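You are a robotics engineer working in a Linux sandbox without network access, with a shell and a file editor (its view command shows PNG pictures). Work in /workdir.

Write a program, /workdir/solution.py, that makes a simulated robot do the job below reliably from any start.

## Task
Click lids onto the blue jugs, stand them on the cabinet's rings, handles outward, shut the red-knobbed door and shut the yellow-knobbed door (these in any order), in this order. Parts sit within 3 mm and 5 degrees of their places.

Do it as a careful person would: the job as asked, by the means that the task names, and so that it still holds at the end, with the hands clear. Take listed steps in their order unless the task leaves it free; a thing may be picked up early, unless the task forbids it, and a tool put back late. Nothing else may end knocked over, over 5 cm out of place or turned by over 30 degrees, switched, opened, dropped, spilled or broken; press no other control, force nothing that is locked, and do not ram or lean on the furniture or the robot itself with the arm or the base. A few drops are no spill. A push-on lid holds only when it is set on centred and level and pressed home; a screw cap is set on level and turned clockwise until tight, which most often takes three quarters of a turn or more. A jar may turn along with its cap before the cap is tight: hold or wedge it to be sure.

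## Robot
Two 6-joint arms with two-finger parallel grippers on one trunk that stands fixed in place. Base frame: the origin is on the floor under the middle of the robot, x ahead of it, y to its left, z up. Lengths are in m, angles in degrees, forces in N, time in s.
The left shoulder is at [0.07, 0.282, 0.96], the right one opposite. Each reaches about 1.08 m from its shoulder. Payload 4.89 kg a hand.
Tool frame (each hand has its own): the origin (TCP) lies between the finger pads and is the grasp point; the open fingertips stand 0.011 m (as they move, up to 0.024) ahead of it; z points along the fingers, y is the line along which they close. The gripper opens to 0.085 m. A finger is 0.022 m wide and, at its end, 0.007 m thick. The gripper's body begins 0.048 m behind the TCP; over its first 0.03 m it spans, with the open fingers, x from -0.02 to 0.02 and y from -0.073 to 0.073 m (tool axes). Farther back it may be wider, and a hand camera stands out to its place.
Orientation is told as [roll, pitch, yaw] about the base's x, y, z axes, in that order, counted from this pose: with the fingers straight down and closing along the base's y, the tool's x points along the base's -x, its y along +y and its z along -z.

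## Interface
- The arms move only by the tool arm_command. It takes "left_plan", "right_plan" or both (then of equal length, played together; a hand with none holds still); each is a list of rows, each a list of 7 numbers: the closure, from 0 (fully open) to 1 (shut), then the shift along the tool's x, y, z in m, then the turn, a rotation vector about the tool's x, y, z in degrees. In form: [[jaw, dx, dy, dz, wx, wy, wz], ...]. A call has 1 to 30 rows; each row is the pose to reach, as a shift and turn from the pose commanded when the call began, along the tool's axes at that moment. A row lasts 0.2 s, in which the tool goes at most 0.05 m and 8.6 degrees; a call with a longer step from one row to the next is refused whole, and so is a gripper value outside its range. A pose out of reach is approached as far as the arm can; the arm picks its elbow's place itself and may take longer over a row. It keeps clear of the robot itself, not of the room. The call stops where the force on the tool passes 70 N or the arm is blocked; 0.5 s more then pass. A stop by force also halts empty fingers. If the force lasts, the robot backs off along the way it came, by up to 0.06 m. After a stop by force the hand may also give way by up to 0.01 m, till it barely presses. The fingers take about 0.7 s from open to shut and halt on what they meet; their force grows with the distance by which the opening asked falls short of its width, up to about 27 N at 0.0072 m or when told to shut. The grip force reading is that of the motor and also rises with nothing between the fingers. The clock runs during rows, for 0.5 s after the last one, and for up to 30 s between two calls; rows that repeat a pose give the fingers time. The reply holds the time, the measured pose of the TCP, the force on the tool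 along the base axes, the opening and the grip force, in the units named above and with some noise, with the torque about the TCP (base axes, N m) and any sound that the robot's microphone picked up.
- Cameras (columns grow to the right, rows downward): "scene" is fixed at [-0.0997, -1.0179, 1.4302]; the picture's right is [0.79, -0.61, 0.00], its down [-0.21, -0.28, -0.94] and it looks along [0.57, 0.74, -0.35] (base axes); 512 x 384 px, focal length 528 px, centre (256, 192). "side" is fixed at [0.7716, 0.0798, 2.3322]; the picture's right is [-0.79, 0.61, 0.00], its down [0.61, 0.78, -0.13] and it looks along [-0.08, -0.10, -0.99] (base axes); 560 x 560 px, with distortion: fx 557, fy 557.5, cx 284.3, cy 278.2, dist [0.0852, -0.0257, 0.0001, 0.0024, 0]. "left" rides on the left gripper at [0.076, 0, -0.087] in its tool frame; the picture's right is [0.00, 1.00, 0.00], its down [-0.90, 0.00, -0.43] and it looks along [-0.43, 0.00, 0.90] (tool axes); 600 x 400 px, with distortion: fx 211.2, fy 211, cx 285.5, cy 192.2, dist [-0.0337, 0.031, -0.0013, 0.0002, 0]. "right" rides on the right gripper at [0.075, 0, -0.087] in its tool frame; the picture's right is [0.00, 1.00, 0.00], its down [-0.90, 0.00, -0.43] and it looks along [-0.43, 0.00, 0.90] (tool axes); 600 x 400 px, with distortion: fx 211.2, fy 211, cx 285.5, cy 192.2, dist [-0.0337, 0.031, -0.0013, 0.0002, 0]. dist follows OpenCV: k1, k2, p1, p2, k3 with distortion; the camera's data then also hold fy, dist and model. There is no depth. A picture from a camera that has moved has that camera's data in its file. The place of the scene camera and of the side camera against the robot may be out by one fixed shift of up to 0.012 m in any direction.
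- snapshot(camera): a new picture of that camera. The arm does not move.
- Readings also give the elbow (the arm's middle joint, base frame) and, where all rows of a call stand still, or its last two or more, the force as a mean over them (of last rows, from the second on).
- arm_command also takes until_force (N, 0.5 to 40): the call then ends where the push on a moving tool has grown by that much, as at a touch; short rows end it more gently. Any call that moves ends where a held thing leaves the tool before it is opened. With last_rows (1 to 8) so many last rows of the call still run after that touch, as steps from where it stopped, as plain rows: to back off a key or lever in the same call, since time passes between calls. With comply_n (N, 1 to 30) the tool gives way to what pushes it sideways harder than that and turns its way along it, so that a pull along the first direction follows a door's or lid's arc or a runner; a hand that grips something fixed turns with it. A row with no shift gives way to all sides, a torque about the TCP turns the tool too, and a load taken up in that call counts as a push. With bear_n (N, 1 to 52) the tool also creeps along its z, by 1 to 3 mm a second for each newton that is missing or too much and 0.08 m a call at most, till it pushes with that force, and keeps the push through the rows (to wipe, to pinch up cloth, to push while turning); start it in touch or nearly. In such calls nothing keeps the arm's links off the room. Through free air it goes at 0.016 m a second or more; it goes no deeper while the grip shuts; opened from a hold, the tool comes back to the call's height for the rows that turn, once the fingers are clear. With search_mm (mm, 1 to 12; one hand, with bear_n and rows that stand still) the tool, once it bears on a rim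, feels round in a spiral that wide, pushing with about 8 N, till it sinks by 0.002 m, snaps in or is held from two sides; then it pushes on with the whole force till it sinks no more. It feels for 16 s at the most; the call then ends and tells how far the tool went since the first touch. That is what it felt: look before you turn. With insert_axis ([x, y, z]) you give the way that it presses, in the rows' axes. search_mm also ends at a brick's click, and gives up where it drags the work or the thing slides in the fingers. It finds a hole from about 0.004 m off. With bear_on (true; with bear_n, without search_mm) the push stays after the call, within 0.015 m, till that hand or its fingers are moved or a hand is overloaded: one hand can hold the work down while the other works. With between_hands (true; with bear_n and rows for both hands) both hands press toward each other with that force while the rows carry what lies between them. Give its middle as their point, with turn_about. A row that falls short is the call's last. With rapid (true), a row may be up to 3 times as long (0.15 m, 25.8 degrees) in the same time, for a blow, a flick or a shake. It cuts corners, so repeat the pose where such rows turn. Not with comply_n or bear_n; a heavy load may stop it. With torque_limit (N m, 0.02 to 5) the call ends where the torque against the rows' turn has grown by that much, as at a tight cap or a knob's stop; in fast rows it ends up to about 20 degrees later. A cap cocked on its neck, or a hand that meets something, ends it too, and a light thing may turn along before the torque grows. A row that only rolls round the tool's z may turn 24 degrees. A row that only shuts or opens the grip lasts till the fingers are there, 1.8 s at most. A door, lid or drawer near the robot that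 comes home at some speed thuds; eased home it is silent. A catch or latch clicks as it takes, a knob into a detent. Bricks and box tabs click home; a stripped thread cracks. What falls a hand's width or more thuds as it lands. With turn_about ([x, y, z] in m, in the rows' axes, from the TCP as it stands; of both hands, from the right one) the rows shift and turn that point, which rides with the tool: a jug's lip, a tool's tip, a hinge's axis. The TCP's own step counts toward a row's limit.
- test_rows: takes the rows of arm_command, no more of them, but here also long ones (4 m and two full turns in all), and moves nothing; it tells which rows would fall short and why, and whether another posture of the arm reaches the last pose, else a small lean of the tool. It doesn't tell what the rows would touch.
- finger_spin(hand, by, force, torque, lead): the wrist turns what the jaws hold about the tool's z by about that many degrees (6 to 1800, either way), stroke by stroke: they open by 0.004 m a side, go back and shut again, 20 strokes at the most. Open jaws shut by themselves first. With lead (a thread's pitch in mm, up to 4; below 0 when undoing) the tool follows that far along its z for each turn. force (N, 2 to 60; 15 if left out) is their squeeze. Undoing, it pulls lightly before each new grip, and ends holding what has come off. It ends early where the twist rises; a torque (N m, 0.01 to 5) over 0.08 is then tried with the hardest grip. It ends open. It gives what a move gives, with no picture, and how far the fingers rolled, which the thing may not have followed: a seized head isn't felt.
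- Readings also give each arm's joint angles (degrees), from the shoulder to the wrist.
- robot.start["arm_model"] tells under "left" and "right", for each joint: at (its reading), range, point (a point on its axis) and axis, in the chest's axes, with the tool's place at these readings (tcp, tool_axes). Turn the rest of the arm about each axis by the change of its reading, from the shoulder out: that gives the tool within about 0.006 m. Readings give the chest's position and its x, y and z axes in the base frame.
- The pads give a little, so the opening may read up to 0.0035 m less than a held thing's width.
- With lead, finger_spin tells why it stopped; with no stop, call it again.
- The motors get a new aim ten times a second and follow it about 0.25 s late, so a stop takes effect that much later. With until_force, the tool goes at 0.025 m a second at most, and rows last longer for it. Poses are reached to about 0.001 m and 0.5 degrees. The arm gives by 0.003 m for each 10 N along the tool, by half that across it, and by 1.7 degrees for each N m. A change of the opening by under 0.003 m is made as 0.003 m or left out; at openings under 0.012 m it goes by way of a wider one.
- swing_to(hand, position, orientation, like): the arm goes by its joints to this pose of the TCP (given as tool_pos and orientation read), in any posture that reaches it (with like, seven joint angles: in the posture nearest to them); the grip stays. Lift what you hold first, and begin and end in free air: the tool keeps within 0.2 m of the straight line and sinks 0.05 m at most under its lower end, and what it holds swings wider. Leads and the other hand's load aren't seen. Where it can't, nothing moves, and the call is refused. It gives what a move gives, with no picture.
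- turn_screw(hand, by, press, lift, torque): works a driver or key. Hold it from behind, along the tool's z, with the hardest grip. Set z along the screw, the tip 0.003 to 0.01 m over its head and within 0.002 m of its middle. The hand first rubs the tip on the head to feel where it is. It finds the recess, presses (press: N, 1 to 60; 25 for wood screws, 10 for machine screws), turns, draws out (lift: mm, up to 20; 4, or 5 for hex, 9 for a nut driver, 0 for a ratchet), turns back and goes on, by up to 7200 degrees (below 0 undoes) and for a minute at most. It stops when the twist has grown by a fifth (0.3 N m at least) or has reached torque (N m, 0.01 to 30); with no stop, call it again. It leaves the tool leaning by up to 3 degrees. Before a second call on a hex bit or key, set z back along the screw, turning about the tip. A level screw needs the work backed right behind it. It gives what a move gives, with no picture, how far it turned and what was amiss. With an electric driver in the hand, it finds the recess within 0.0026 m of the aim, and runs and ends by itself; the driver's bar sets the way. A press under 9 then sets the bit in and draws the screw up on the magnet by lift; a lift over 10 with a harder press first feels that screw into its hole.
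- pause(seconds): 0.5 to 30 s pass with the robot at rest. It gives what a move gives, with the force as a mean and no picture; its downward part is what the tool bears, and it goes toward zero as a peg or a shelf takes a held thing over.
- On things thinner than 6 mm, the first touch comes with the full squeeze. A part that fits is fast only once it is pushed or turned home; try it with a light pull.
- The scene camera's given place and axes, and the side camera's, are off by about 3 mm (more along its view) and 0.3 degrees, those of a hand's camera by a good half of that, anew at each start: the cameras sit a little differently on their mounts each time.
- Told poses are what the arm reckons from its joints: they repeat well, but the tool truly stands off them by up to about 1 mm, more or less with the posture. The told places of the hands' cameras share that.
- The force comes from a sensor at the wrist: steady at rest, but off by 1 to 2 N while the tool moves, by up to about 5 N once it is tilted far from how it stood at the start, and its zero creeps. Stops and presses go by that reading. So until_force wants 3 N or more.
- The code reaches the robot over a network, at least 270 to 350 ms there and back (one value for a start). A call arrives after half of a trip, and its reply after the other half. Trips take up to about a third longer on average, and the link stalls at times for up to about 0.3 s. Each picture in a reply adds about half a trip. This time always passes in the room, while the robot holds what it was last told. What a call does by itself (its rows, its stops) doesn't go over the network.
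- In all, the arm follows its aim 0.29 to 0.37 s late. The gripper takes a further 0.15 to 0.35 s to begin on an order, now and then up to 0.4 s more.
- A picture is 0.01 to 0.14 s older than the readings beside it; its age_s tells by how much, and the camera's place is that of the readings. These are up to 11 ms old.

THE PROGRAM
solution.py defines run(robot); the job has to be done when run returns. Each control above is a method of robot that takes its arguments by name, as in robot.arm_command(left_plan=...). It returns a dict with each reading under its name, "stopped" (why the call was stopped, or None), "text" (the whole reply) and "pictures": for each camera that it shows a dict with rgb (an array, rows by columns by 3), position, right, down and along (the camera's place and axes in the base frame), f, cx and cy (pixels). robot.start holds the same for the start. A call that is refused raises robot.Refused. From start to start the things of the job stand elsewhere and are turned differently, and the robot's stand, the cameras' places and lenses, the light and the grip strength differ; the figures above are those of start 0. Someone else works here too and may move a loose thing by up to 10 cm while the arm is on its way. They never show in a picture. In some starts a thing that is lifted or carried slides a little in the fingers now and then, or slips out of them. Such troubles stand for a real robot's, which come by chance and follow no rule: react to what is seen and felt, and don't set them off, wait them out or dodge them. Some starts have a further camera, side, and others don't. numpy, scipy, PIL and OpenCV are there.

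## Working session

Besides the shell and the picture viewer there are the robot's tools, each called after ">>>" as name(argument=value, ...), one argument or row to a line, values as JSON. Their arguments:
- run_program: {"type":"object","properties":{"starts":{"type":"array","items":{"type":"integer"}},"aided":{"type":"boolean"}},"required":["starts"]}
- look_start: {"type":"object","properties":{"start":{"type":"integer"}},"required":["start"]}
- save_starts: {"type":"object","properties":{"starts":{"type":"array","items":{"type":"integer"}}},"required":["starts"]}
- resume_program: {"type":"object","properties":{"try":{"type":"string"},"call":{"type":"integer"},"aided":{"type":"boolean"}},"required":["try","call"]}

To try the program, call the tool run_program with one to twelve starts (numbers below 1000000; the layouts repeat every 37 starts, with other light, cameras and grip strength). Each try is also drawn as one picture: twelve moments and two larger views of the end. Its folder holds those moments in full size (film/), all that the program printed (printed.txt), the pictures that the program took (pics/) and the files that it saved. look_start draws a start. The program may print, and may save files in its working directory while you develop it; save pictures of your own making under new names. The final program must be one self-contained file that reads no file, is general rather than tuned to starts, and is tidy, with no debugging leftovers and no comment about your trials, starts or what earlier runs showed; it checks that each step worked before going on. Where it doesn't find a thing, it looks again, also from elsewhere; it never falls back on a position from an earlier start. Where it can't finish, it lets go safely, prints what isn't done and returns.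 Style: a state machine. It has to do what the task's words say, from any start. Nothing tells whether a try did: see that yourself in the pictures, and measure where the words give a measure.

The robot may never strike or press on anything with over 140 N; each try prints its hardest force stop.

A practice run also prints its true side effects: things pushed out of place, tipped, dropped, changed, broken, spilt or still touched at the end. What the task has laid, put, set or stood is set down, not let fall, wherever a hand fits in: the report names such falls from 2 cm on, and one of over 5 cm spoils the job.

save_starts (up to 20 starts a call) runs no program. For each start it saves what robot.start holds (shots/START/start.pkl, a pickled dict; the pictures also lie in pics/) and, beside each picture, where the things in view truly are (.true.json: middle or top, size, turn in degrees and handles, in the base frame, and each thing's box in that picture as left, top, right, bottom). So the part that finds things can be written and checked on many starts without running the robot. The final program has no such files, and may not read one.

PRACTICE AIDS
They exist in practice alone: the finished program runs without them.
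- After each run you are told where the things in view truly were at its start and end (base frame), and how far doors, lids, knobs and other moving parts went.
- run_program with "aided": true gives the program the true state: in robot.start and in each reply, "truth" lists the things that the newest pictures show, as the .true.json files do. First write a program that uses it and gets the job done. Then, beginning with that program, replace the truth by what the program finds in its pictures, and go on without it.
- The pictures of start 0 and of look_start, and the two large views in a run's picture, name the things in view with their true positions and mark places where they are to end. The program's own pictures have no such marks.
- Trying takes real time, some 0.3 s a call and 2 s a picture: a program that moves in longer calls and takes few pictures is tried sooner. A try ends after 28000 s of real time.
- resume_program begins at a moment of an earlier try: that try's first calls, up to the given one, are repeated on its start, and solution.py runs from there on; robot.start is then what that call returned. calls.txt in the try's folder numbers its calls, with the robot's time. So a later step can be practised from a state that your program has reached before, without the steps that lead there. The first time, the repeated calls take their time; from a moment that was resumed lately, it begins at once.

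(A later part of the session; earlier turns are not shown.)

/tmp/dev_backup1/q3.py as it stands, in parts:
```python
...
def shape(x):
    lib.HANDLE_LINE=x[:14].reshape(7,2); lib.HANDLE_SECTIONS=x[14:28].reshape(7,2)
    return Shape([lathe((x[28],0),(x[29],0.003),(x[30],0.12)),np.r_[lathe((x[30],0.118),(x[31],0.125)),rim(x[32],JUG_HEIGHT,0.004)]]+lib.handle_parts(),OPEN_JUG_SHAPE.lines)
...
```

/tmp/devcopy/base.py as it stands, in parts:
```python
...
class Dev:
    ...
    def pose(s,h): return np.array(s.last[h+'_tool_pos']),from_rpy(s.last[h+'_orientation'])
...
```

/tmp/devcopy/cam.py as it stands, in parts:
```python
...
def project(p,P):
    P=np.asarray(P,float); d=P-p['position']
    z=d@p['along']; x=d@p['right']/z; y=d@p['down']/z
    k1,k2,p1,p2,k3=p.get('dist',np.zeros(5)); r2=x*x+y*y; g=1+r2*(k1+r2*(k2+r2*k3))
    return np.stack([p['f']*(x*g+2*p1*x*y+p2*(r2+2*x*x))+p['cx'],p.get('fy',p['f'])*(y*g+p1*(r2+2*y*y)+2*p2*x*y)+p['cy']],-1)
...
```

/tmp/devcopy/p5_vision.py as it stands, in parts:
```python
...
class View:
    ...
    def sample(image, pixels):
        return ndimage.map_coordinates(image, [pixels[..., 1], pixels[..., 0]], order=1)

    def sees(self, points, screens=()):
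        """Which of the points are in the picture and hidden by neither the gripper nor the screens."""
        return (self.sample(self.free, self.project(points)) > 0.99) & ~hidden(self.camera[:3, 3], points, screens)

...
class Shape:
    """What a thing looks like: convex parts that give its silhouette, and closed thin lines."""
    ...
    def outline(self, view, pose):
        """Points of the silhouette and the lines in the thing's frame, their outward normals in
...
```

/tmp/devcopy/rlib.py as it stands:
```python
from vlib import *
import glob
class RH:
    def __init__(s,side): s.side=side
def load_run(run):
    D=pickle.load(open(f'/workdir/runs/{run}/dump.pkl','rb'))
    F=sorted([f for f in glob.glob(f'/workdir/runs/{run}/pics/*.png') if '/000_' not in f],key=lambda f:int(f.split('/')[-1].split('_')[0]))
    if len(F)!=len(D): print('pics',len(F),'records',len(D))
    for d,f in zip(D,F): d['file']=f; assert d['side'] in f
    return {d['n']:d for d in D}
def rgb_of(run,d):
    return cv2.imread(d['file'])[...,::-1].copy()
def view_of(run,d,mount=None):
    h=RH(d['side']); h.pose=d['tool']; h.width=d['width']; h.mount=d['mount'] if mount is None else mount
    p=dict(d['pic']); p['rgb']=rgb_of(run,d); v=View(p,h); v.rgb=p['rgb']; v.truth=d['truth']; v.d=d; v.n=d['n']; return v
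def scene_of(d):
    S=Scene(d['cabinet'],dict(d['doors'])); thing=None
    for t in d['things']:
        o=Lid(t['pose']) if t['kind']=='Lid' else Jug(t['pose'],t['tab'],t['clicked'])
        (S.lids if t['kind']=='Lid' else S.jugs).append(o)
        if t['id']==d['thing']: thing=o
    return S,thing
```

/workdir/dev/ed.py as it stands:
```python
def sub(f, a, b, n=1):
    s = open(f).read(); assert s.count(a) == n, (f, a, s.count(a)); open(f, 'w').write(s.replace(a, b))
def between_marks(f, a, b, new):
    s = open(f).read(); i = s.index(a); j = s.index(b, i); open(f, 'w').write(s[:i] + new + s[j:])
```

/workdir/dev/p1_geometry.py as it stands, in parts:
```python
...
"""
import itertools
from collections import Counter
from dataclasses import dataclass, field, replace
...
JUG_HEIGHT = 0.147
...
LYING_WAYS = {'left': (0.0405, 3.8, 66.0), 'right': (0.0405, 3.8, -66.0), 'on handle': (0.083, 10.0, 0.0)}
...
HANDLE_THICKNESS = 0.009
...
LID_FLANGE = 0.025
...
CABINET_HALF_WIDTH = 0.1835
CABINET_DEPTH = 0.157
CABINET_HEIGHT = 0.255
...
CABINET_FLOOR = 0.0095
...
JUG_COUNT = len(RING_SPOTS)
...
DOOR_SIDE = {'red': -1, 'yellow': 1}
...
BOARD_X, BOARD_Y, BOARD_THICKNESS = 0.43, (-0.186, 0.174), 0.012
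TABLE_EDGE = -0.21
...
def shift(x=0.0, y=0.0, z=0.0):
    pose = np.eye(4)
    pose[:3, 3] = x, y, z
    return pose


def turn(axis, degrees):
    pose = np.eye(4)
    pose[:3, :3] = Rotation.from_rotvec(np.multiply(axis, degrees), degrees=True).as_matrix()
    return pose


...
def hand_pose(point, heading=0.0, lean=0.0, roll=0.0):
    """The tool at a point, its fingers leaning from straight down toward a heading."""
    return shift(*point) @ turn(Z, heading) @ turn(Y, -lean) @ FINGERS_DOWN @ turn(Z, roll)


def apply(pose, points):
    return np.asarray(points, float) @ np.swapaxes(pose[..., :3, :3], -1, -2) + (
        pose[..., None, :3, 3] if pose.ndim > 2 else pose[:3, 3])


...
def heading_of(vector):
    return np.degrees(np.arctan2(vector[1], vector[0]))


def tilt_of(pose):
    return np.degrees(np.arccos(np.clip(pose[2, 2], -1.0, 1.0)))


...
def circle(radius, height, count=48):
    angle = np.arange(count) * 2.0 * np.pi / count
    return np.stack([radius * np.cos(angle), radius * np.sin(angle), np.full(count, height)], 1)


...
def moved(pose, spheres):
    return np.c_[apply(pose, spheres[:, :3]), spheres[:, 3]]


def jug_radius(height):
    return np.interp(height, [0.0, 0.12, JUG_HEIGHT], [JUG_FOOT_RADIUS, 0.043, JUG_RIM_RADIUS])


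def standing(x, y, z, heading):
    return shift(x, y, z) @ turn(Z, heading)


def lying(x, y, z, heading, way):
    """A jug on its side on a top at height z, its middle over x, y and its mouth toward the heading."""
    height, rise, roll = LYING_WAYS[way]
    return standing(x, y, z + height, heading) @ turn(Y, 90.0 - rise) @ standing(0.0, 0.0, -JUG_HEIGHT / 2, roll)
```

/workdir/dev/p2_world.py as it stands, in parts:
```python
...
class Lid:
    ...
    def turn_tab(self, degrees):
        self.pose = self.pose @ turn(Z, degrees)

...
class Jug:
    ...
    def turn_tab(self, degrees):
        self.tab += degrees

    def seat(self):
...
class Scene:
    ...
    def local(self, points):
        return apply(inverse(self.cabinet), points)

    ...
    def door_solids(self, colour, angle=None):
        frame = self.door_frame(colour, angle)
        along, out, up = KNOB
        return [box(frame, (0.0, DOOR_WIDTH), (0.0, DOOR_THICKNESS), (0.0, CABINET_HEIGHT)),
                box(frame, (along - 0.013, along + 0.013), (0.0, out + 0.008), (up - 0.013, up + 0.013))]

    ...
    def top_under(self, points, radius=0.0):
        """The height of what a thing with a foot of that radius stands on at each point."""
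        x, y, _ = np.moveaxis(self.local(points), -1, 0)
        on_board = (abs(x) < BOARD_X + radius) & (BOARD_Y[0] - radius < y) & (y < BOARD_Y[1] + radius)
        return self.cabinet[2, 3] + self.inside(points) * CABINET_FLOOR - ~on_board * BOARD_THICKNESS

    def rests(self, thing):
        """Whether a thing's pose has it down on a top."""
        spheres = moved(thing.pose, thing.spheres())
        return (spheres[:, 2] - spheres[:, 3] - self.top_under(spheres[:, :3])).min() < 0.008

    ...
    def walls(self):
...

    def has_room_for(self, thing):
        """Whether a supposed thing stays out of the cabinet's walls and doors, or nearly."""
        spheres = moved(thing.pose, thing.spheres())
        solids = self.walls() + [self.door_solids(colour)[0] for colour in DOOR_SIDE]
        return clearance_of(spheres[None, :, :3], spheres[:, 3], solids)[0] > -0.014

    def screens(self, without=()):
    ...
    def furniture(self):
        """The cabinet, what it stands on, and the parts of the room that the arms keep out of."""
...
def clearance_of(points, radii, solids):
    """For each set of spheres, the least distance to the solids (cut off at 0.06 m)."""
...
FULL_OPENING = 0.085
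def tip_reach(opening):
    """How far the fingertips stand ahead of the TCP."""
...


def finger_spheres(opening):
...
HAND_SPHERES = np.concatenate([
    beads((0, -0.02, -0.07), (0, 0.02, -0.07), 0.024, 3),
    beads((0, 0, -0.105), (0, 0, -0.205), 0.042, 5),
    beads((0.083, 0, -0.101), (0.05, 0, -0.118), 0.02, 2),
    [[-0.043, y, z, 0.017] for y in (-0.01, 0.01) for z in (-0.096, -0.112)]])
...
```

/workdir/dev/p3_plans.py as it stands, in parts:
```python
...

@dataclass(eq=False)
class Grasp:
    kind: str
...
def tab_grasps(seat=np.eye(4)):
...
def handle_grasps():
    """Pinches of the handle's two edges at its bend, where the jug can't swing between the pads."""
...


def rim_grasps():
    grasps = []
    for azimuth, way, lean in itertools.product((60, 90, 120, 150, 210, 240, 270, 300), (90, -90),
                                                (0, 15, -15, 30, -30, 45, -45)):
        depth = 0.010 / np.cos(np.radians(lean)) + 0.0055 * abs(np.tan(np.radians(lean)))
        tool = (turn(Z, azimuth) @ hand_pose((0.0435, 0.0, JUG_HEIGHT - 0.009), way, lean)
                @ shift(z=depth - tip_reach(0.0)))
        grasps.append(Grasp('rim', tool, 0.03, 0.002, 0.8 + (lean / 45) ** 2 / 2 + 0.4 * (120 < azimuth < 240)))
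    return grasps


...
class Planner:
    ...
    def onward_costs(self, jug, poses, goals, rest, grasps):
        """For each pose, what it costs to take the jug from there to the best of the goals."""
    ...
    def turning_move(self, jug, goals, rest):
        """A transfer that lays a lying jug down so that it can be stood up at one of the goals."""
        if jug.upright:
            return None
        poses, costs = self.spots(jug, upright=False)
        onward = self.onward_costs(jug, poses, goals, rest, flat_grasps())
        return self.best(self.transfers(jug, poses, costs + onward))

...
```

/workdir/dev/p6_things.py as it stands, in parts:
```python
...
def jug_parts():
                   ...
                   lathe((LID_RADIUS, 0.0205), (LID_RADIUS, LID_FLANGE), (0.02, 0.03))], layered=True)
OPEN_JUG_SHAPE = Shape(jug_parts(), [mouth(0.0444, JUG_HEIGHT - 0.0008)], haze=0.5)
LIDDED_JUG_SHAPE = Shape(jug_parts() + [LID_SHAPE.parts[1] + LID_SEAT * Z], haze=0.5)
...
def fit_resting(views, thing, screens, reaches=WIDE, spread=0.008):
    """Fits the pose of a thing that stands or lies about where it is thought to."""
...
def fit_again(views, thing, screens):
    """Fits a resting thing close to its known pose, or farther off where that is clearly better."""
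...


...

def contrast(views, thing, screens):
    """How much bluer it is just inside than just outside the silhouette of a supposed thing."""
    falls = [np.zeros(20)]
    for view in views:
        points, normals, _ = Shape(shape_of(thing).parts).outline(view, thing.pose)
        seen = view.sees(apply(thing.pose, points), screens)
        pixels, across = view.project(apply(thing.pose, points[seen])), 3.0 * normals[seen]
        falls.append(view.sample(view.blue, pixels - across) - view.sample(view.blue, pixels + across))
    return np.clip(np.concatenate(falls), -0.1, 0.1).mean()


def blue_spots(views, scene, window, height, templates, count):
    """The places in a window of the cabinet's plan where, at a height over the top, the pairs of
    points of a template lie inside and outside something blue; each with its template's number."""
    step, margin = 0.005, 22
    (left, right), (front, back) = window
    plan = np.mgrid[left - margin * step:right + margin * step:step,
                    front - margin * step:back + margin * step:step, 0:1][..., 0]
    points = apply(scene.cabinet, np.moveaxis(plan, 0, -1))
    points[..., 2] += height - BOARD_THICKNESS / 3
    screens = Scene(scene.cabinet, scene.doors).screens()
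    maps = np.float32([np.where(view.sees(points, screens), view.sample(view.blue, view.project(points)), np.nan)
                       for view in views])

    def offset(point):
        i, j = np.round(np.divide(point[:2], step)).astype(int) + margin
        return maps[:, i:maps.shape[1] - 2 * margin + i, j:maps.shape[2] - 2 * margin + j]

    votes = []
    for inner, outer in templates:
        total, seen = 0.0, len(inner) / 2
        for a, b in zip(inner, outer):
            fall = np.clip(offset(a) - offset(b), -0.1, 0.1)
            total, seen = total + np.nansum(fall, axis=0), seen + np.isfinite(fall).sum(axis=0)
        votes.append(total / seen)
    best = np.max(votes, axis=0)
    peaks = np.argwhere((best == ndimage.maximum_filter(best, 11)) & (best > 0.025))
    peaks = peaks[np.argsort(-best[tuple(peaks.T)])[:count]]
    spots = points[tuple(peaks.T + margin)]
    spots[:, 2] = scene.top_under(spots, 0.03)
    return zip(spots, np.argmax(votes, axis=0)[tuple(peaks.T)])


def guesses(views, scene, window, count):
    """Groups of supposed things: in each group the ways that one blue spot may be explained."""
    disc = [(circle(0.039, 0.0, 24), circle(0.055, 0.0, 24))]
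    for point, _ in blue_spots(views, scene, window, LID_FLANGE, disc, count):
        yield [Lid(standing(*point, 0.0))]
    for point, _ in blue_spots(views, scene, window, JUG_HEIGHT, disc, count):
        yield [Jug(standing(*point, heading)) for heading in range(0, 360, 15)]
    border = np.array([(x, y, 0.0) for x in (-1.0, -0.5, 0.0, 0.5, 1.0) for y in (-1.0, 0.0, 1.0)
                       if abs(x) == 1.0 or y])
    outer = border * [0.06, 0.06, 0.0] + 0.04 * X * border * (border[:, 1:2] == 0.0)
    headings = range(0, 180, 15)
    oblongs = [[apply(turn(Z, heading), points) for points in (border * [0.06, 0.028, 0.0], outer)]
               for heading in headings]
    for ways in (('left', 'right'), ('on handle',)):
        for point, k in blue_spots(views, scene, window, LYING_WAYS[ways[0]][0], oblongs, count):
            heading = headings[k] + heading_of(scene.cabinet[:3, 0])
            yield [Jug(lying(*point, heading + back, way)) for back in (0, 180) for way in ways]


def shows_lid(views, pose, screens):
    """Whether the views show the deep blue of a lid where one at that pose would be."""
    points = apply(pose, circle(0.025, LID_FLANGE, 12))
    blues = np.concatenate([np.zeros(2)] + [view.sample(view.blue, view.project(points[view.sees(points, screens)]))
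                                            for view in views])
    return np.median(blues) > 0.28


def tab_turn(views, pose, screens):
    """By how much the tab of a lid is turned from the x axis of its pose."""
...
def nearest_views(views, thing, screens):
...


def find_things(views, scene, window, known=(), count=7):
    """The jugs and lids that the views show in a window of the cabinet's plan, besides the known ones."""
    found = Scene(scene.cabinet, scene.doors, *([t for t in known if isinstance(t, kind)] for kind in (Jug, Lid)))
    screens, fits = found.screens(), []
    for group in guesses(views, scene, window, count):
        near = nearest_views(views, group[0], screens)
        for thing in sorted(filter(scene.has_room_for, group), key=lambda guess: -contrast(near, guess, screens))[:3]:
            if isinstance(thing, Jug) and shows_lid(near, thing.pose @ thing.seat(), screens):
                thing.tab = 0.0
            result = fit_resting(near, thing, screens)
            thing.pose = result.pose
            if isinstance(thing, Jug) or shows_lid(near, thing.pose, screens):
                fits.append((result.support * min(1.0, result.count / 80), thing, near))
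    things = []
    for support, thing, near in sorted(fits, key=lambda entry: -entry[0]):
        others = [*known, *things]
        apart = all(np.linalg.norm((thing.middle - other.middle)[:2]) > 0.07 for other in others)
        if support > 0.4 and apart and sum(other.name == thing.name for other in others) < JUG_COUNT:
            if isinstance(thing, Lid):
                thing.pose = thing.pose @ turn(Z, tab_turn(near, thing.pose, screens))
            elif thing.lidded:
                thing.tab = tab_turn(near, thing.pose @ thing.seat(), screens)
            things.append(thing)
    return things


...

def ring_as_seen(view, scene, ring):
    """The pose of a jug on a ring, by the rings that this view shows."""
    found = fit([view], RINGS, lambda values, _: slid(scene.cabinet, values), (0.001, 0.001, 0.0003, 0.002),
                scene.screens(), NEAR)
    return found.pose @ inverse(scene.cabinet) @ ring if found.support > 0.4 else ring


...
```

View /workdir/dev/t.png

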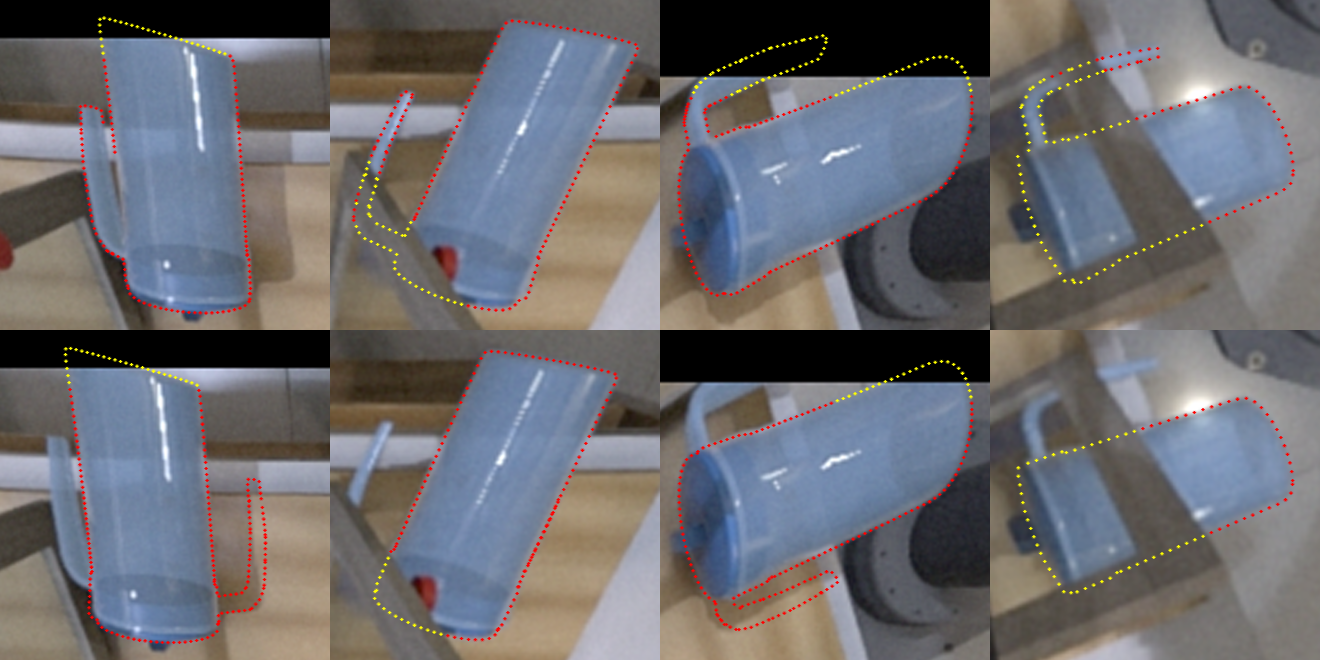

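```bash
cd /workdir/dev; cp p6_things.py /tmp/p6_old.py; python3 - <<'EOF'
from ed import *
between_marks('p6_things.py', "def contrast(views, thing, screens):", "def blue_spots(", '''def handle_turn(views, jug, scene, screens):
    """By how much a supposed jug is to be turned about its axis for its handle to lie on blue."""
    turns, merits = np.arange(0.0, 360.0, 12.0), []
    for degrees in turns:
        turned = replace(jug, pose=jug.pose @ turn(Z, degrees))
        merit = 0.0 if scene.has_room_for(turned) else -np.inf
        for view in views if merit == 0.0 else ():
            points, normals, _ = HANDLED_BODY.outline(view, turned.pose)
            seen = (points[:, 0] > 0.052) & view.sees(apply(turned.pose, points), screens)
            pixels, across = view.project(apply(turned.pose, points[seen])), normals[seen]
            falls = view.sample(view.blue, pixels - 1.5 * across) - view.sample(view.blue, pixels + 3.0 * across)
            merit += np.sum(np.clip(falls, -0.1, 0.1) - 0.01)
        merits.append(merit)
    return turns[np.argmax(merits)]


''')
sub('p6_things.py', "OPEN_JUG_SHAPE = Shape(", "HANDLED_BODY = Shape(jug_parts())\nOPEN_JUG_SHAPE = Shape(")
between_marks('p6_things.py', "def guesses(", "def shows_lid(", '''def guesses(views, scene, window, count):
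    """Supposed things that would explain the blue spots in a window of the cabinet's plan."""
    disc = [(circle(0.039, 0.0, 24), circle(0.055, 0.0, 24))]
    for kind, height in ((Lid, LID_FLANGE), (Jug, JUG_HEIGHT)):
        for point, _ in blue_spots(views, scene, window, height, disc, count):
            yield kind(standing(*point, 0.0))
    border = np.array([(x, y, 0.0) for x in (-1.0, -0.5, 0.0, 0.5, 1.0) for y in (-1.0, 0.0, 1.0)
                       if abs(x) == 1.0 or y])
    outer = border * [0.06, 0.06, 0.0] + 0.04 * X * border * (border[:, 1:2] == 0.0)
    headings = range(0, 180, 15)
    oblongs = [[apply(turn(Z, heading), points) for points in (border * [0.06, 0.028, 0.0], outer)]
               for heading in headings]
    for way in ('left', 'on handle'):
        for point, k in blue_spots(views, scene, window, LYING_WAYS[way][0], oblongs, count):
            for back in (0, 180):
                yield Jug(lying(*point, headings[k] + heading_of(scene.cabinet[:3, 0]) + back, way))


''')
between_marks('p6_things.py', "def find_things(", "def ring_as_seen(", '''def merit_of(found):
    return found.support * min(1.0, found.count / 80)


def sightings(views, scene, window, count=7):
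    """The jugs and lids that the views may show in a window of the cabinet's plan, each with its merit."""
    screens = scene.screens()
    for thing in guesses(views, scene, window, count):
        near = nearest_views(views, thing, screens)
        found = fit_resting(near, thing, screens)
        thing.pose = found.pose
        if isinstance(thing, Jug) and merit_of(found) > 0.2:
            thing.pose = thing.pose @ turn(Z, handle_turn(near, thing, scene, screens))
            thing.tab = 0.0 if shows_lid(near, thing.pose @ thing.seat(), screens) else None
            found = fit_resting(near, thing, screens)
            thing.pose = found.pose
        if merit_of(found) > 0.4 and scene.has_room_for(thing):
            if isinstance(thing, Jug) and thing.lidded:
                thing.turn_tab(tab_turn(near, thing.pose @ thing.seat(), screens))
            elif isinstance(thing, Lid):
                if not shows_lid(near, thing.pose, screens):
                    continue
                thing.turn_tab(tab_turn(near, thing.pose, screens))
            yield merit_of(found), thing


def take_stock(views, scene, remembered):
    """Puts the jugs and lids that the views show into the scene, with what is remembered of them."""
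    scene.jugs, scene.lids = [], []
    candidates = list(sightings(views, scene, ((-0.85, 0.85), (-0.24, 0.26))))
    for thing in remembered:
        screens = Scene(scene.cabinet, scene.doors, [other for other in remembered if other is not thing]).screens()
        found = fit_again(nearest_views(views, thing, screens), thing, screens)
        if merit_of(found) > 0.45 and scene.rests(thing) and not thing.missed:
            thing.pose = found.pose
            candidates.append((merit_of(found) + 0.1, thing))
    for _, thing in sorted(candidates, key=lambda candidate: -candidate[0]):
        kind = scene.jugs if isinstance(thing, Jug) else scene.lids
        if len(kind) < JUG_COUNT and all(np.linalg.norm((thing.middle - other.middle)[:2]) > 0.07
                                         for other in scene.jugs + scene.lids):
            kind.append(thing)
    lost = [thing for thing in remembered if isinstance(thing, Jug) and thing not in scene.jugs]
    lid_came_off = len(scene.lids) > JUG_COUNT - sum(getattr(thing, 'clicked', False) for thing in remembered)
    for jug in scene.jugs:
        if jug not in remembered and lost:
            old = min(lost, key=lambda old: np.linalg.norm(old.middle - jug.middle) + (old.lidded != jug.lidded))
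            lost.remove(old)
            jug.failures, jug.clicked = old.failures, old.clicked and (jug.lidded or not lid_came_off)
            if jug.clicked and not jug.lidded:
                jug.tab = old.tab
        if not jug.clicked:
            jug.tab, screens = None, scene.screens((jug,))
            near, seat = nearest_views(views, jug, screens), jug.pose @ jug.seat()
            if jug.upright and shows_lid(near, seat, screens):
                scene.lids.append(Lid(seat @ turn(Z, tab_turn(near, seat, screens))))


''')
sub('p2_world.py', '''        """Whether a supposed thing stays out of the cabinet's walls and doors, or nearly."""
        spheres = moved(thing.pose, thing.spheres())
        solids = self.walls() + [self.door_solids(colour)[0] for colour in DOOR_SIDE]
        return clearance_of(spheres[None, :, :3], spheres[:, 3], solids)[0] > -0.014
''', '''        """Whether a supposed thing stays out of the furniture and the doors, or nearly."""
        spheres = moved(thing.pose, thing.spheres())
        solids = self.walls() + [self.door_solids(colour)[0] for colour in DOOR_SIDE]
        solids += [solid for solid in self.furniture() if solid.support]
        return clearance_of(spheres[None, :, :3], spheres[:, 3], solids)[0] > -0.013
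''')
EOF
cat > stock.py <<'EOF'
# replays every survey of the runs from scratch and compares with the truth
from rlib import *
from multiprocessing import Pool
def surveys(run):
    D=list(load_run(run).values()); out=[]; cur=[]
    for k,d in enumerate(D):
        if d['state']=='survey': cur.append(d)
        elif cur: out.append((cur,d)); cur=[]
    if cur: out.append((cur,cur[-1]))
    return out
def one(a):
    run,k=a; ds,nxt=surveys(run)[k]; A=list(load_run(run).values())
    mounts={d['side']:d['mount'] for d in A if d['state'] not in('survey','find_cabinet')}
    V=[view_of(run,d,mounts.get(d['side'])) for d in ds]; S=Scene(nxt['cabinet'],dict(nxt['doors'])); t=time.time()
    take_stock(V,S,[]); T={(x['name'],tuple(np.round(x['centre'],2))):x for d in ds for x in d['truth'] if x['name'] in('small blue jug','blue lid')}.values()
    out=[]; J=[x for x in T if 'jug' in x['name']]; L=[x for x in T if 'lid' in x['name']]
    for j in S.jugs:
        c=apply(j.pose,[0.0178,0,0.0735]); x=min(J,key=lambda x:np.linalg.norm(x['centre']-c)); e=np.linalg.norm(c-x['centre'])*1000; h=np.linalg.norm(apply(j.pose,[0.0805,0,0.093])-x['handles'][0])*1000
        out.append('%s%s %.0f/%.0f'%('BAD ' if max(e,h/2)>7 else '','J' if j.upright else 'ly',e,h))
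    for l in S.lids:
        e=min(np.linalg.norm(apply(l.pose,[0,0,0.023])-x['centre']) for x in L)*1000; out.append('%sL %.0f'%('BAD ' if e>6 else '',e))
    miss=len(S.jugs)<3 or len(S.lids)<3
    return '%s %d n%d %.0fs %s'%(run,k,len(V),time.time()-t,'MISS' if miss else ''),out
if __name__=='__main__':
    jobs=[(r.split('/')[-1],k) for a in sys.argv[1:] for r in sorted(glob.glob('/workdir/runs/'+a+'*')) for k in range(len(surveys(r.split('/')[-1])))]
    with Pool(2) as p:
        for h,o in p.imap(one,jobs): print(h,' | '.join(o),flush=True)
EOF
OMP_NUM_THREADS=1 timeout 570 python3 stock.py 018 017
```

```text
018_start75 0 n14 14s  J 1/2 | J 2/2 | J 2/1 | L 1 | L 2 | L 0
018_start75 1 n8 11s  J 1/0 | J 2/2 | J 2/1 | L 0 | L 1 | L 1
018_start75 2 n8 11s  J 1/1 | J 0/1 | J 1/1 | L 0 | L 1 | L 1
018_start75 3 n8 10s  J 1/0 | J 0/1 | J 2/1 | L 0 | L 1 | L 1
018_start75 4 n8 10s  J 1/1 | J 1/1 | J 1/2 | L 0 | L 1 | L 1
018_start75 5 n8 10s  J 1/1 | J 2/2 | J 1/1 | L 0 | L 1 | L 1
018_start75 6 n16 19s  J 1/1 | J 1/1 | ly 5/5 | L 1 | L 1 | L 1
018_start75 7 n8 14s  J 1/1 | J 1/1 | ly 2/3 | L 2 | L 1 | L 1
018_start78 0 n14 12s  J 1/1 | J 1/1 | J 1/1 | L 2 | L 1 | L 2
018_start78 1 n8 10s  J 2/2 | J 1/1 | J 1/1 | L 1 | L 2 | L 1
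018_start79 0 n14 16s  J 1/1 | J 1/1 | J 1/2 | L 2 | L 1 | L 1
018_start80 0 n14 14s  J 1/1 | J 1/2 | J 1/2 | L 1 | L 1 | L 1
018_start80 1 n8 11s  J 1/1 | J 1/2 | J 1/2 | L 1 | L 1 | L 1
018_start81 0 n14 12s  J 1/2 | J 2/2 | J 1/2 | L 2 | L 2 | L 2
018_start81 1 n8 13s  J 2/2 | J 2/2 | J 1/2 | L 2 | L 2 | L 2
018_start82 0 n14 13s  J 2/2 | J 2/1 | J 2/2 | L 2 | L 2 | L 2
018_start82 1 n16 16s MISS J 3/3 | ly 2/1 | J 3/3 | L 2 | L 3
018_start82 2 n8 15s MISS J 2/3 | ly 1/1 | L 2
018_start82 3 n8 16s MISS J 3/2 | BAD ly 16/17 | L 2
018_start82 4 n8 17s MISS J 2/2 | ly 1/1 | L 2
018_start82 5 n8 15s MISS J 3/2 | ly 1/1 | J 3/3 | L 2 | L 3
018_start83 0 n14 15s  J 1/2 | J 2/2 | J 2/2 | L 2 | L 2 | L 2
018_start84 0 n14 18s  J 2/1 | J 1/1 | J 2/1 | L 0 | L 1 | L 0
018_start85 0 n14 15s  J 1/2 | J 1/1 | ly 1/4 | L 1 | L 0 | L 1
018_start85 1 n8 15s  J 1/1 | J 1/1 | ly 1/4 | L 1 | L 1 | L 1
018_start86 0 n14 13s  J 2/2 | J 2/2 | J 1/2 | L 2 | L 2 | L 2
018_start88 0 n14 16s  J 1/2 | J 1/3 | J 2/2 | L 2 | L 2 | L 2
018_start89 0 n14 13s  J 2/1 | J 2/2 | J 1/2 | L 1 | L 2 | L 1
017_start0 0 n14 15s  J 2/2 | J 2/2 | ly 2/2 | L 1 | L 1 | L 1
017_start16 0 n14 17s  J 1/1 | J 1/1 | ly 1/2 | L 1 | L 1 | L 1
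017_start17 0 n14 17s  J 3/2 | J 2/2 | J 3/2 | L 2 | L 1 | L 2
017_start17 1 n8 12s  J 2/3 | J 2/1 | J 2/2 | L 2 | L 3 | L 2
017_start3 0 n14 16s  J 2/2 | J 2/2 | J 2/2 | L 2 | L 1 | L 1
017_start32 0 n14 15s  J 2/3 | ly 2/3 | ly 2/2 | L 2 | L 2 | L 2
017_start35 0 n14 16s  J 1/1 | J 1/1 | J 2/1 | L 2 | L 1 | L 2
```

```bash
cd /workdir/dev; cat > q15.py <<'EOF'
from stock import *
run,k=sys.argv[1],int(sys.argv[2]); ds,nxt=surveys(run)[k]; V=[view_of(run,d) for d in ds]; S=Scene(nxt['cabinet'],dict(nxt['doors']))
T=list({(x['name'],tuple(np.round(x['centre'],2))):x for d in ds for x in d['truth'] if x['name'] in('small blue jug',)}.values())
print([(S.local(x['centre'])*1000,x['tilt']) for x in T]); scr=S.screens()
for g in guesses(V,S,((-0.85, 0.85), (-0.24, 0.26)),7):
    if isinstance(g,Jug) and min(np.linalg.norm(x['centre']-g.middle) for x in T)<0.05:
        near=nearest_views(V,g,scr); f=fit_resting(near,g,scr); m0=S.local(g.middle)*1000; g.pose=f.pose
        g.pose=g.pose@turn(Z,handle_turn(near,g,S,scr)); lid=shows_lid(near,g.pose@g.seat(),scr)
        r=[fit_resting(near,replace(g,tab=t),scr) for t in (None,0.0)]
        print(g.upright,m0,len(near),'%.2f'%merit_of(f),lid,[('%.2f'%merit_of(x),S.local(apply(x.pose,[0.0178,0,0.0735]))*1000,S.has_room_for(Jug(x.pose))) for x in r])
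EOF
python3 q15.py 018_start82 3
```

```text
[(array([-0.22, 77.28, 85.11]), 0), (array([-271.01, -186.5 ,   34.11]), 85), (array([110.79,  76.59,  85.11]), 0)]
True [130. 115.  83.] 4 0.33 True [('0.53', array([112.26,  76.66,  83.  ]), np.True_), ('0.69', array([112.34,  76.44,  83.  ]), np.True_)]
False [-275.  -170.    40.5] 4 0.34 False [('0.46', array([-267.91, -170.82,   35.97]), np.True_), ('0.57', array([-269.19, -179.08,   35.05]), np.True_)]
False [-275.  -170.    40.5] 4 0.24 False [('0.24', array([-266.41, -175.02,   37.68]), np.True_), ('0.37', array([-267.73, -180.56,   38.25]), np.True_)]
```

```bash
cd /workdir/dev; python3 - <<'EOF'
from ed import *
between_marks('p6_things.py', "def blue_spots(", "def shows_lid(", '''def blue_spots(views, scene, window, height, templates, count):
    """The places in a window of the cabinet's plan where, at a height over the board, the pairs of
    points of a template lie inside and outside something blue; each with its template's number."""
    step, margin = 0.005, 22
    (left, right), (front, back) = window
    plan = np.mgrid[left - margin * step:right + margin * step:step,
                    front - margin * step:back + margin * step:step, 0:1][..., 0]
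    points = apply(scene.cabinet, np.moveaxis(plan, 0, -1)) + height * Z
    screens = scene.screens()
    maps = np.float32([np.where(view.sees(points, screens), view.sample(view.blue, view.project(points)), np.nan)
                       for view in views])

    def offset(point):
        i, j = np.round(np.divide(point[:2], step)).astype(int) + margin
        return maps[:, i:maps.shape[1] - 2 * margin + i, j:maps.shape[2] - 2 * margin + j]

    votes = []
    for inner, outer in templates:
        total, seen = 0.0, len(inner) / 2
        for a, b in zip(inner, outer):
            fall = np.clip(offset(a) - offset(b), -0.1, 0.1)
            total, seen = total + np.nansum(fall, axis=0), seen + np.isfinite(fall).sum(axis=0)
        votes.append(total / seen)
    best = np.max(votes, axis=0)
    peaks = np.argwhere((best == ndimage.maximum_filter(best, 11)) & (best > 0.025))
    peaks = peaks[np.argsort(-best[tuple(peaks.T)])[:count]]
    return zip(points[tuple(peaks.T + margin)], np.argmax(votes, axis=0)[tuple(peaks.T)])


def guesses(views, scene):
    """Supposed things that would explain the blue spots on the table, and in and on the cabinet."""
    discs = [(circle(0.039, 0.0, 24), circle(0.055, 0.0, 24))]
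    border = np.array([(x, y, 0.0) for x in (-1.0, -0.5, 0.0, 0.5, 1.0) for y in (-1.0, 0.0, 1.0)
                       if abs(x) == 1.0 or y])
    outer = border * [0.06, 0.06, 0.0] + 0.04 * X * border * (border[:, 1:2] == 0.0)
    headings = np.arange(0, 180, 15)
    oblongs = [[apply(turn(Z, heading), points) for points in (border * [0.06, 0.028, 0.0], outer)]
               for heading in headings]
    table = (-0.85, 0.85), (TABLE_EDGE - 0.03, 0.3)
    cabinet = (-CABINET_HALF_WIDTH, CABINET_HALF_WIDTH), (0.0, CABINET_DEPTH)
    for window, level, count in ((table, -BOARD_THICKNESS / 3, 7), (cabinet, CABINET_FLOOR, 3),
                                 (cabinet, CABINET_HEIGHT, 1)):

        def places(height, templates):
            for (x, y, z), k in blue_spots(views, scene, window, level + height, templates, count):
                top = scene.top_under((x, y, z), 0.03) if window is table else z - height
                yield x, y, top, headings[k] + heading_of(scene.cabinet[:3, 0])

        yield from (Lid(standing(*place)) for place in places(LID_FLANGE, discs))
        yield from (Jug(standing(*place)) for place in places(JUG_HEIGHT + 0.003, discs))
        for way in ('left', 'on handle'):
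            for *point, heading in places(LYING_WAYS[way][0], oblongs):
                yield from (Jug(lying(*point, heading + back, way)) for back in (0, 180))


''')
between_marks('p6_things.py', "def sightings(", "    for thing in remembered:\n        screens = Scene(", '''def sightings(views, scene):
    """The jugs and lids that the views may show, each with its merit."""
    screens = scene.screens()
    for thing in guesses(views, scene):
        near = nearest_views(views, thing, screens)
        found = fit_resting(near, thing, screens)
        if isinstance(thing, Jug) and merit_of(found) > 0.2:
            pose = found.pose @ turn(Z, handle_turn(near, Jug(found.pose), scene, screens))
            found, tab = max(((fit_resting(near, Jug(pose, tab), screens), tab) for tab in (None, 0.0)),
                             key=lambda pair: merit_of(pair[0]))
            found = fit_again(near, Jug(found.pose, tab), screens)
        thing.pose = found.pose
        if merit_of(found) > 0.4 and scene.has_room_for(thing):
            lid = thing.pose if isinstance(thing, Lid) else thing.pose @ thing.seat()
            if shows_lid(near, lid, screens):
                thing.turn_tab(tab_turn(near, lid, screens))
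            elif isinstance(thing, Lid):
                continue
            yield merit_of(found), thing


def take_stock(views, scene, remembered):
    """Puts the jugs and lids that the views show into the scene, with what is remembered of them."""
    scene.jugs, scene.lids = [], []
    candidates = list(sightings(views, scene))
''')
sub('p2_world.py', "        self.tab += degrees\n", "        self.tab = (self.tab or 0.0) + degrees\n")
sub('p6_things.py', "            if jug.clicked and not jug.lidded:\n", "            if jug.clicked and not (jug.lidded and jug.upright):\n")
sub('p6_things.py', '''        if len(kind) < JUG_COUNT and all(np.linalg.norm((thing.middle - other.middle)[:2]) > 0.07
                                         for other in scene.jugs + scene.lids):
''', '''        if len(kind) < JUG_COUNT and all(np.linalg.norm((thing.middle - other.middle) * [1.0, 1.0, 0.4]) > 0.07
                                         for other in scene.jugs + scene.lids):
''')
EOF
OMP_NUM_THREADS=1 timeout 570 python3 stock.py 018 017
```

```text
018_start75 0 n14 19s  J 1/2 | J 2/1 | J 2/2 | L 1 | L 2 | L 0
018_start75 1 n8 22s  J 1/0 | J 2/1 | J 2/2 | L 0 | L 1 | L 1
018_start75 2 n8 20s  J 1/1 | J 0/1 | J 1/1 | L 0 | L 1 | L 1
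018_start75 3 n8 21s  J 1/0 | J 0/1 | J 2/1 | L 0 | L 1 | L 1
018_start75 4 n8 21s  J 1/1 | J 1/1 | J 1/2 | L 0 | L 1 | L 1
018_start75 5 n8 19s  J 1/1 | J 2/2 | J 1/1 | L 0 | L 1 | L 1
018_start75 6 n16 35s  ly 7/6 | J 1/1 | J 1/1 | L 1 | L 1 | L 1
018_start75 7 n8 26s  J 1/1 | ly 3/4 | J 1/1 | L 2 | L 1 | L 1
018_start78 0 n14 15s  J 1/1 | J 1/1 | J 1/1 | L 2 | L 1 | L 2
018_start78 1 n8 23s  J 2/2 | J 1/1 | J 1/1 | L 1 | L 2 | L 1
018_start79 0 n14 21s  J 1/1 | J 1/1 | J 1/2 | L 2 | L 1 | L 1
018_start80 0 n14 18s  J 1/1 | J 1/2 | J 1/2 | L 1 | L 1 | L 1
018_start80 1 n8 17s  J 1/1 | J 1/2 | J 1/2 | L 1 | L 1 | L 1
018_start81 0 n14 18s  J 1/2 | J 1/2 | J 2/2 | L 2 | L 2 | L 2
018_start81 1 n8 22s  J 2/2 | J 1/2 | J 2/2 | L 2 | L 2 | L 2
018_start82 0 n14 19s  J 2/2 | J 2/1 | J 2/2 | L 2 | L 2 | L 2
018_start82 1 n16 30s MISS ly 1/1 | J 3/3 | J 3/3 | L 3 | L 3
018_start82 2 n8 27s MISS ly 1/1 | J 2/3 | J 3/3 | L 2 | L 3
018_start82 3 n8 29s MISS ly 1/1 | J 3/2 | J 3/3 | L 2 | L 3
018_start82 4 n8 31s MISS ly 1/1 | J 3/2 | J 3/3 | L 2 | L 3
018_start82 5 n8 27s MISS ly 1/1 | J 3/2 | J 3/3 | L 2 | L 3
018_start83 0 n14 22s  J 1/2 | J 2/2 | J 2/2 | L 2 | L 2 | L 2
018_start84 0 n14 27s  J 2/1 | J 2/1 | J 1/1 | L 0 | L 1 | L 0
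018_start85 0 n14 26s  J 1/2 | J 1/1 | ly 1/3 | L 1 | L 0 | L 1
018_start85 1 n8 32s  J 1/1 | J 1/1 | ly 1/3 | L 1 | L 1 | L 1
018_start86 0 n14 18s  J 2/2 | J 2/2 | J 2/2 | L 2 | L 2 | L 2
018_start88 0 n14 24s  J 1/2 | J 1/3 | J 2/2 | L 2 | L 2 | L 2
018_start89 0 n14 18s  J 2/1 | J 3/2 | J 1/2 | L 1 | L 2 | L 1
017_start0 0 n14 24s  J 2/2 | J 3/3 | ly 2/2 | L 1 | L 1 | L 1
017_start16 0 n14 31s  J 1/1 | ly 2/1 | J 1/1 | L 1 | L 1 | L 1
017_start17 0 n14 25s  J 3/2 | J 2/2 | J 3/2 | L 2 | L 1 | L 2
017_start17 1 n8 27s  J 2/3 | J 2/1 | J 2/2 | L 2 | L 3 | L 2
017_start3 0 n14 26s  J 2/2 | J 3/2 | J 2/2 | L 2 | L 1 | L 1
017_start32 0 n14 24s  ly 2/3 | ly 3/3 | J 2/3 | L 2 | L 2 | L 2
017_start35 0 n14 27s  J 1/1 | J 1/1 | J 2/1 | L 2 | L 1 | L 2
```

```bash
cd /workdir/dev; python3 - <<'EOF'
from ed import *
sub('p1_geometry.py', "import itertools\n", "import functools\nimport itertools\n")
between_marks('p3_plans.py', "def rim_grasps():", "@dataclass(eq=False)\nclass Transfer", '''def clear_of_jug(grasps):
    """Those of the grasps in which the hand has room beside the jug that it takes."""
    solids, kept = Jug(np.eye(4)).solids(), []
    for grasp in grasps:
        spheres = np.r_[HAND_SPHERES, finger_spheres(FULL_OPENING)] if grasp.kind == 'body' else HAND_SPHERES
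        if clearance_of(apply(grasp.tool[None], spheres[:, :3]), spheres[:, 3], solids)[0] > -0.002:
            kept.append(grasp)
    return kept


@functools.cache
def rim_grasps():
    grasps = []
    for azimuth, way, lean in itertools.product((60, 90, 120, 150, 210, 240, 270, 300), (90, -90),
                                                (0, 15, -15, 30, -30, 45, -45)):
        depth = 0.010 / np.cos(np.radians(lean)) + 0.0055 * abs(np.tan(np.radians(lean)))
        tool = (turn(Z, azimuth) @ hand_pose((0.0435, 0.0, JUG_HEIGHT - 0.009), way, lean)
                @ shift(z=depth - tip_reach(0.0)))
        grasps.append(Grasp('rim', tool, 0.03, 0.007, 0.8 + (lean / 45) ** 2 / 2 + 0.4 * (120 < azimuth < 240)))
    return grasps


@functools.cache
def flat_grasps():
    """Pinches of the handle's inner and outer face, from beside the jug."""
    grasps = []
    for side, roll, lean in itertools.product((1, -1), (0, 180), (148, 135, 120, 105, 90, 75, 60, 45, 35)):
        sine, cosine = np.sin(np.radians(lean)), abs(np.cos(np.radians(lean)))
        tool = hand_pose((0.0815, -side * 0.006, 0.092), side * -90.0, lean, roll)
        tool = tool @ shift(z=-tip_reach(HANDLE_THICKNESS) - 0.0077 * cosine / sine)
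        grasps.append(Grasp('flat', tool, 0.032, HANDLE_THICKNESS, 0.9 + abs(lean - 60) / 150))
    return grasps


@functools.cache
def body_grasps():
    """Grips across the body of a lying jug near its foot, where that is narrow enough."""
    ways = ((68, 0.035, 0.007), (90, 0.035, 0.002), (112, 0.03, 0.005), (135, 0.022, 0.002), (158, 0.018, 0.002))
    return clear_of_jug(
        Grasp('body', turn(Z, azimuth) @ hand_pose((0.0, 0.0, height), 180.0, lean, roll) @ shift(z=-short),
              FULL_OPENING, 2 * jug_radius(height), 1.6 + lean / 200)
        for azimuth in np.arange(67.5, 300.0, 22.5) for lean, height, short in ways for roll in (0, 180))


def grasps_of(thing):
    if isinstance(thing, Lid):
        return tab_grasps()
    grasps = flat_grasps() + (handle_grasps() if thing.upright else body_grasps())
    return grasps + (tab_grasps(thing.seat()) if thing.lidded else rim_grasps())


''')
sub('p3_plans.py', "onward = self.onward_costs(jug, poses, goals, rest, flat_grasps())", "onward = self.onward_costs(jug, poses, goals, rest, [g for g in grasps_of(jug) if g.tool[2, 2] < 0.1])")
EOF
python3 - <<'EOF'
from lib import *
print(len(body_grasps()),Counter(round(180-tilt_of(g.tool)) for g in body_grasps()),len(clear_of_jug(rim_grasps())),len(rim_grasps()),len(clear_of_jug(flat_grasps())),len(flat_grasps()),[round(180-tilt_of(g.tool)) for g in flat_grasps() if g not in clear_of_jug(flat_grasps())])
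EOF
time python3 cover.py 600
```

```text
102 Counter({112: 22, 135: 22, 158: 22, 68: 18, 90: 18}) 112 112 36 36 []
left open 55 any 100% {'body': 53, 'rim': 42, 'flat': 43}
left lidded 174 any 100% {'body': 170, 'flat': 137, 'tab': 52}
front open 3 any 67% {'body': 1, 'rim': 1, 'flat': 1}
front lidded 82 any 100% {'body': 80, 'flat': 61, 'tab': 26}
inside open 15 any 93% {'body': 11, 'rim': 4, 'flat': 4}
inside lidded 10 any 100% {'body': 9, 'flat': 7}
right open 7 any 86% {'body': 4, 'rim': 3, 'flat': 3}
right lidded 42 any 95% {'body': 37, 'flat': 23, 'tab': 4}
far open 69 any 43% {'body': 20, 'rim': 8, 'flat': 15}
far lidded 143 any 48% {'body': 48, 'flat': 33, 'tab': 12}
real	0m44.385s
user	0m43.838s
sys	0m0.318s
```

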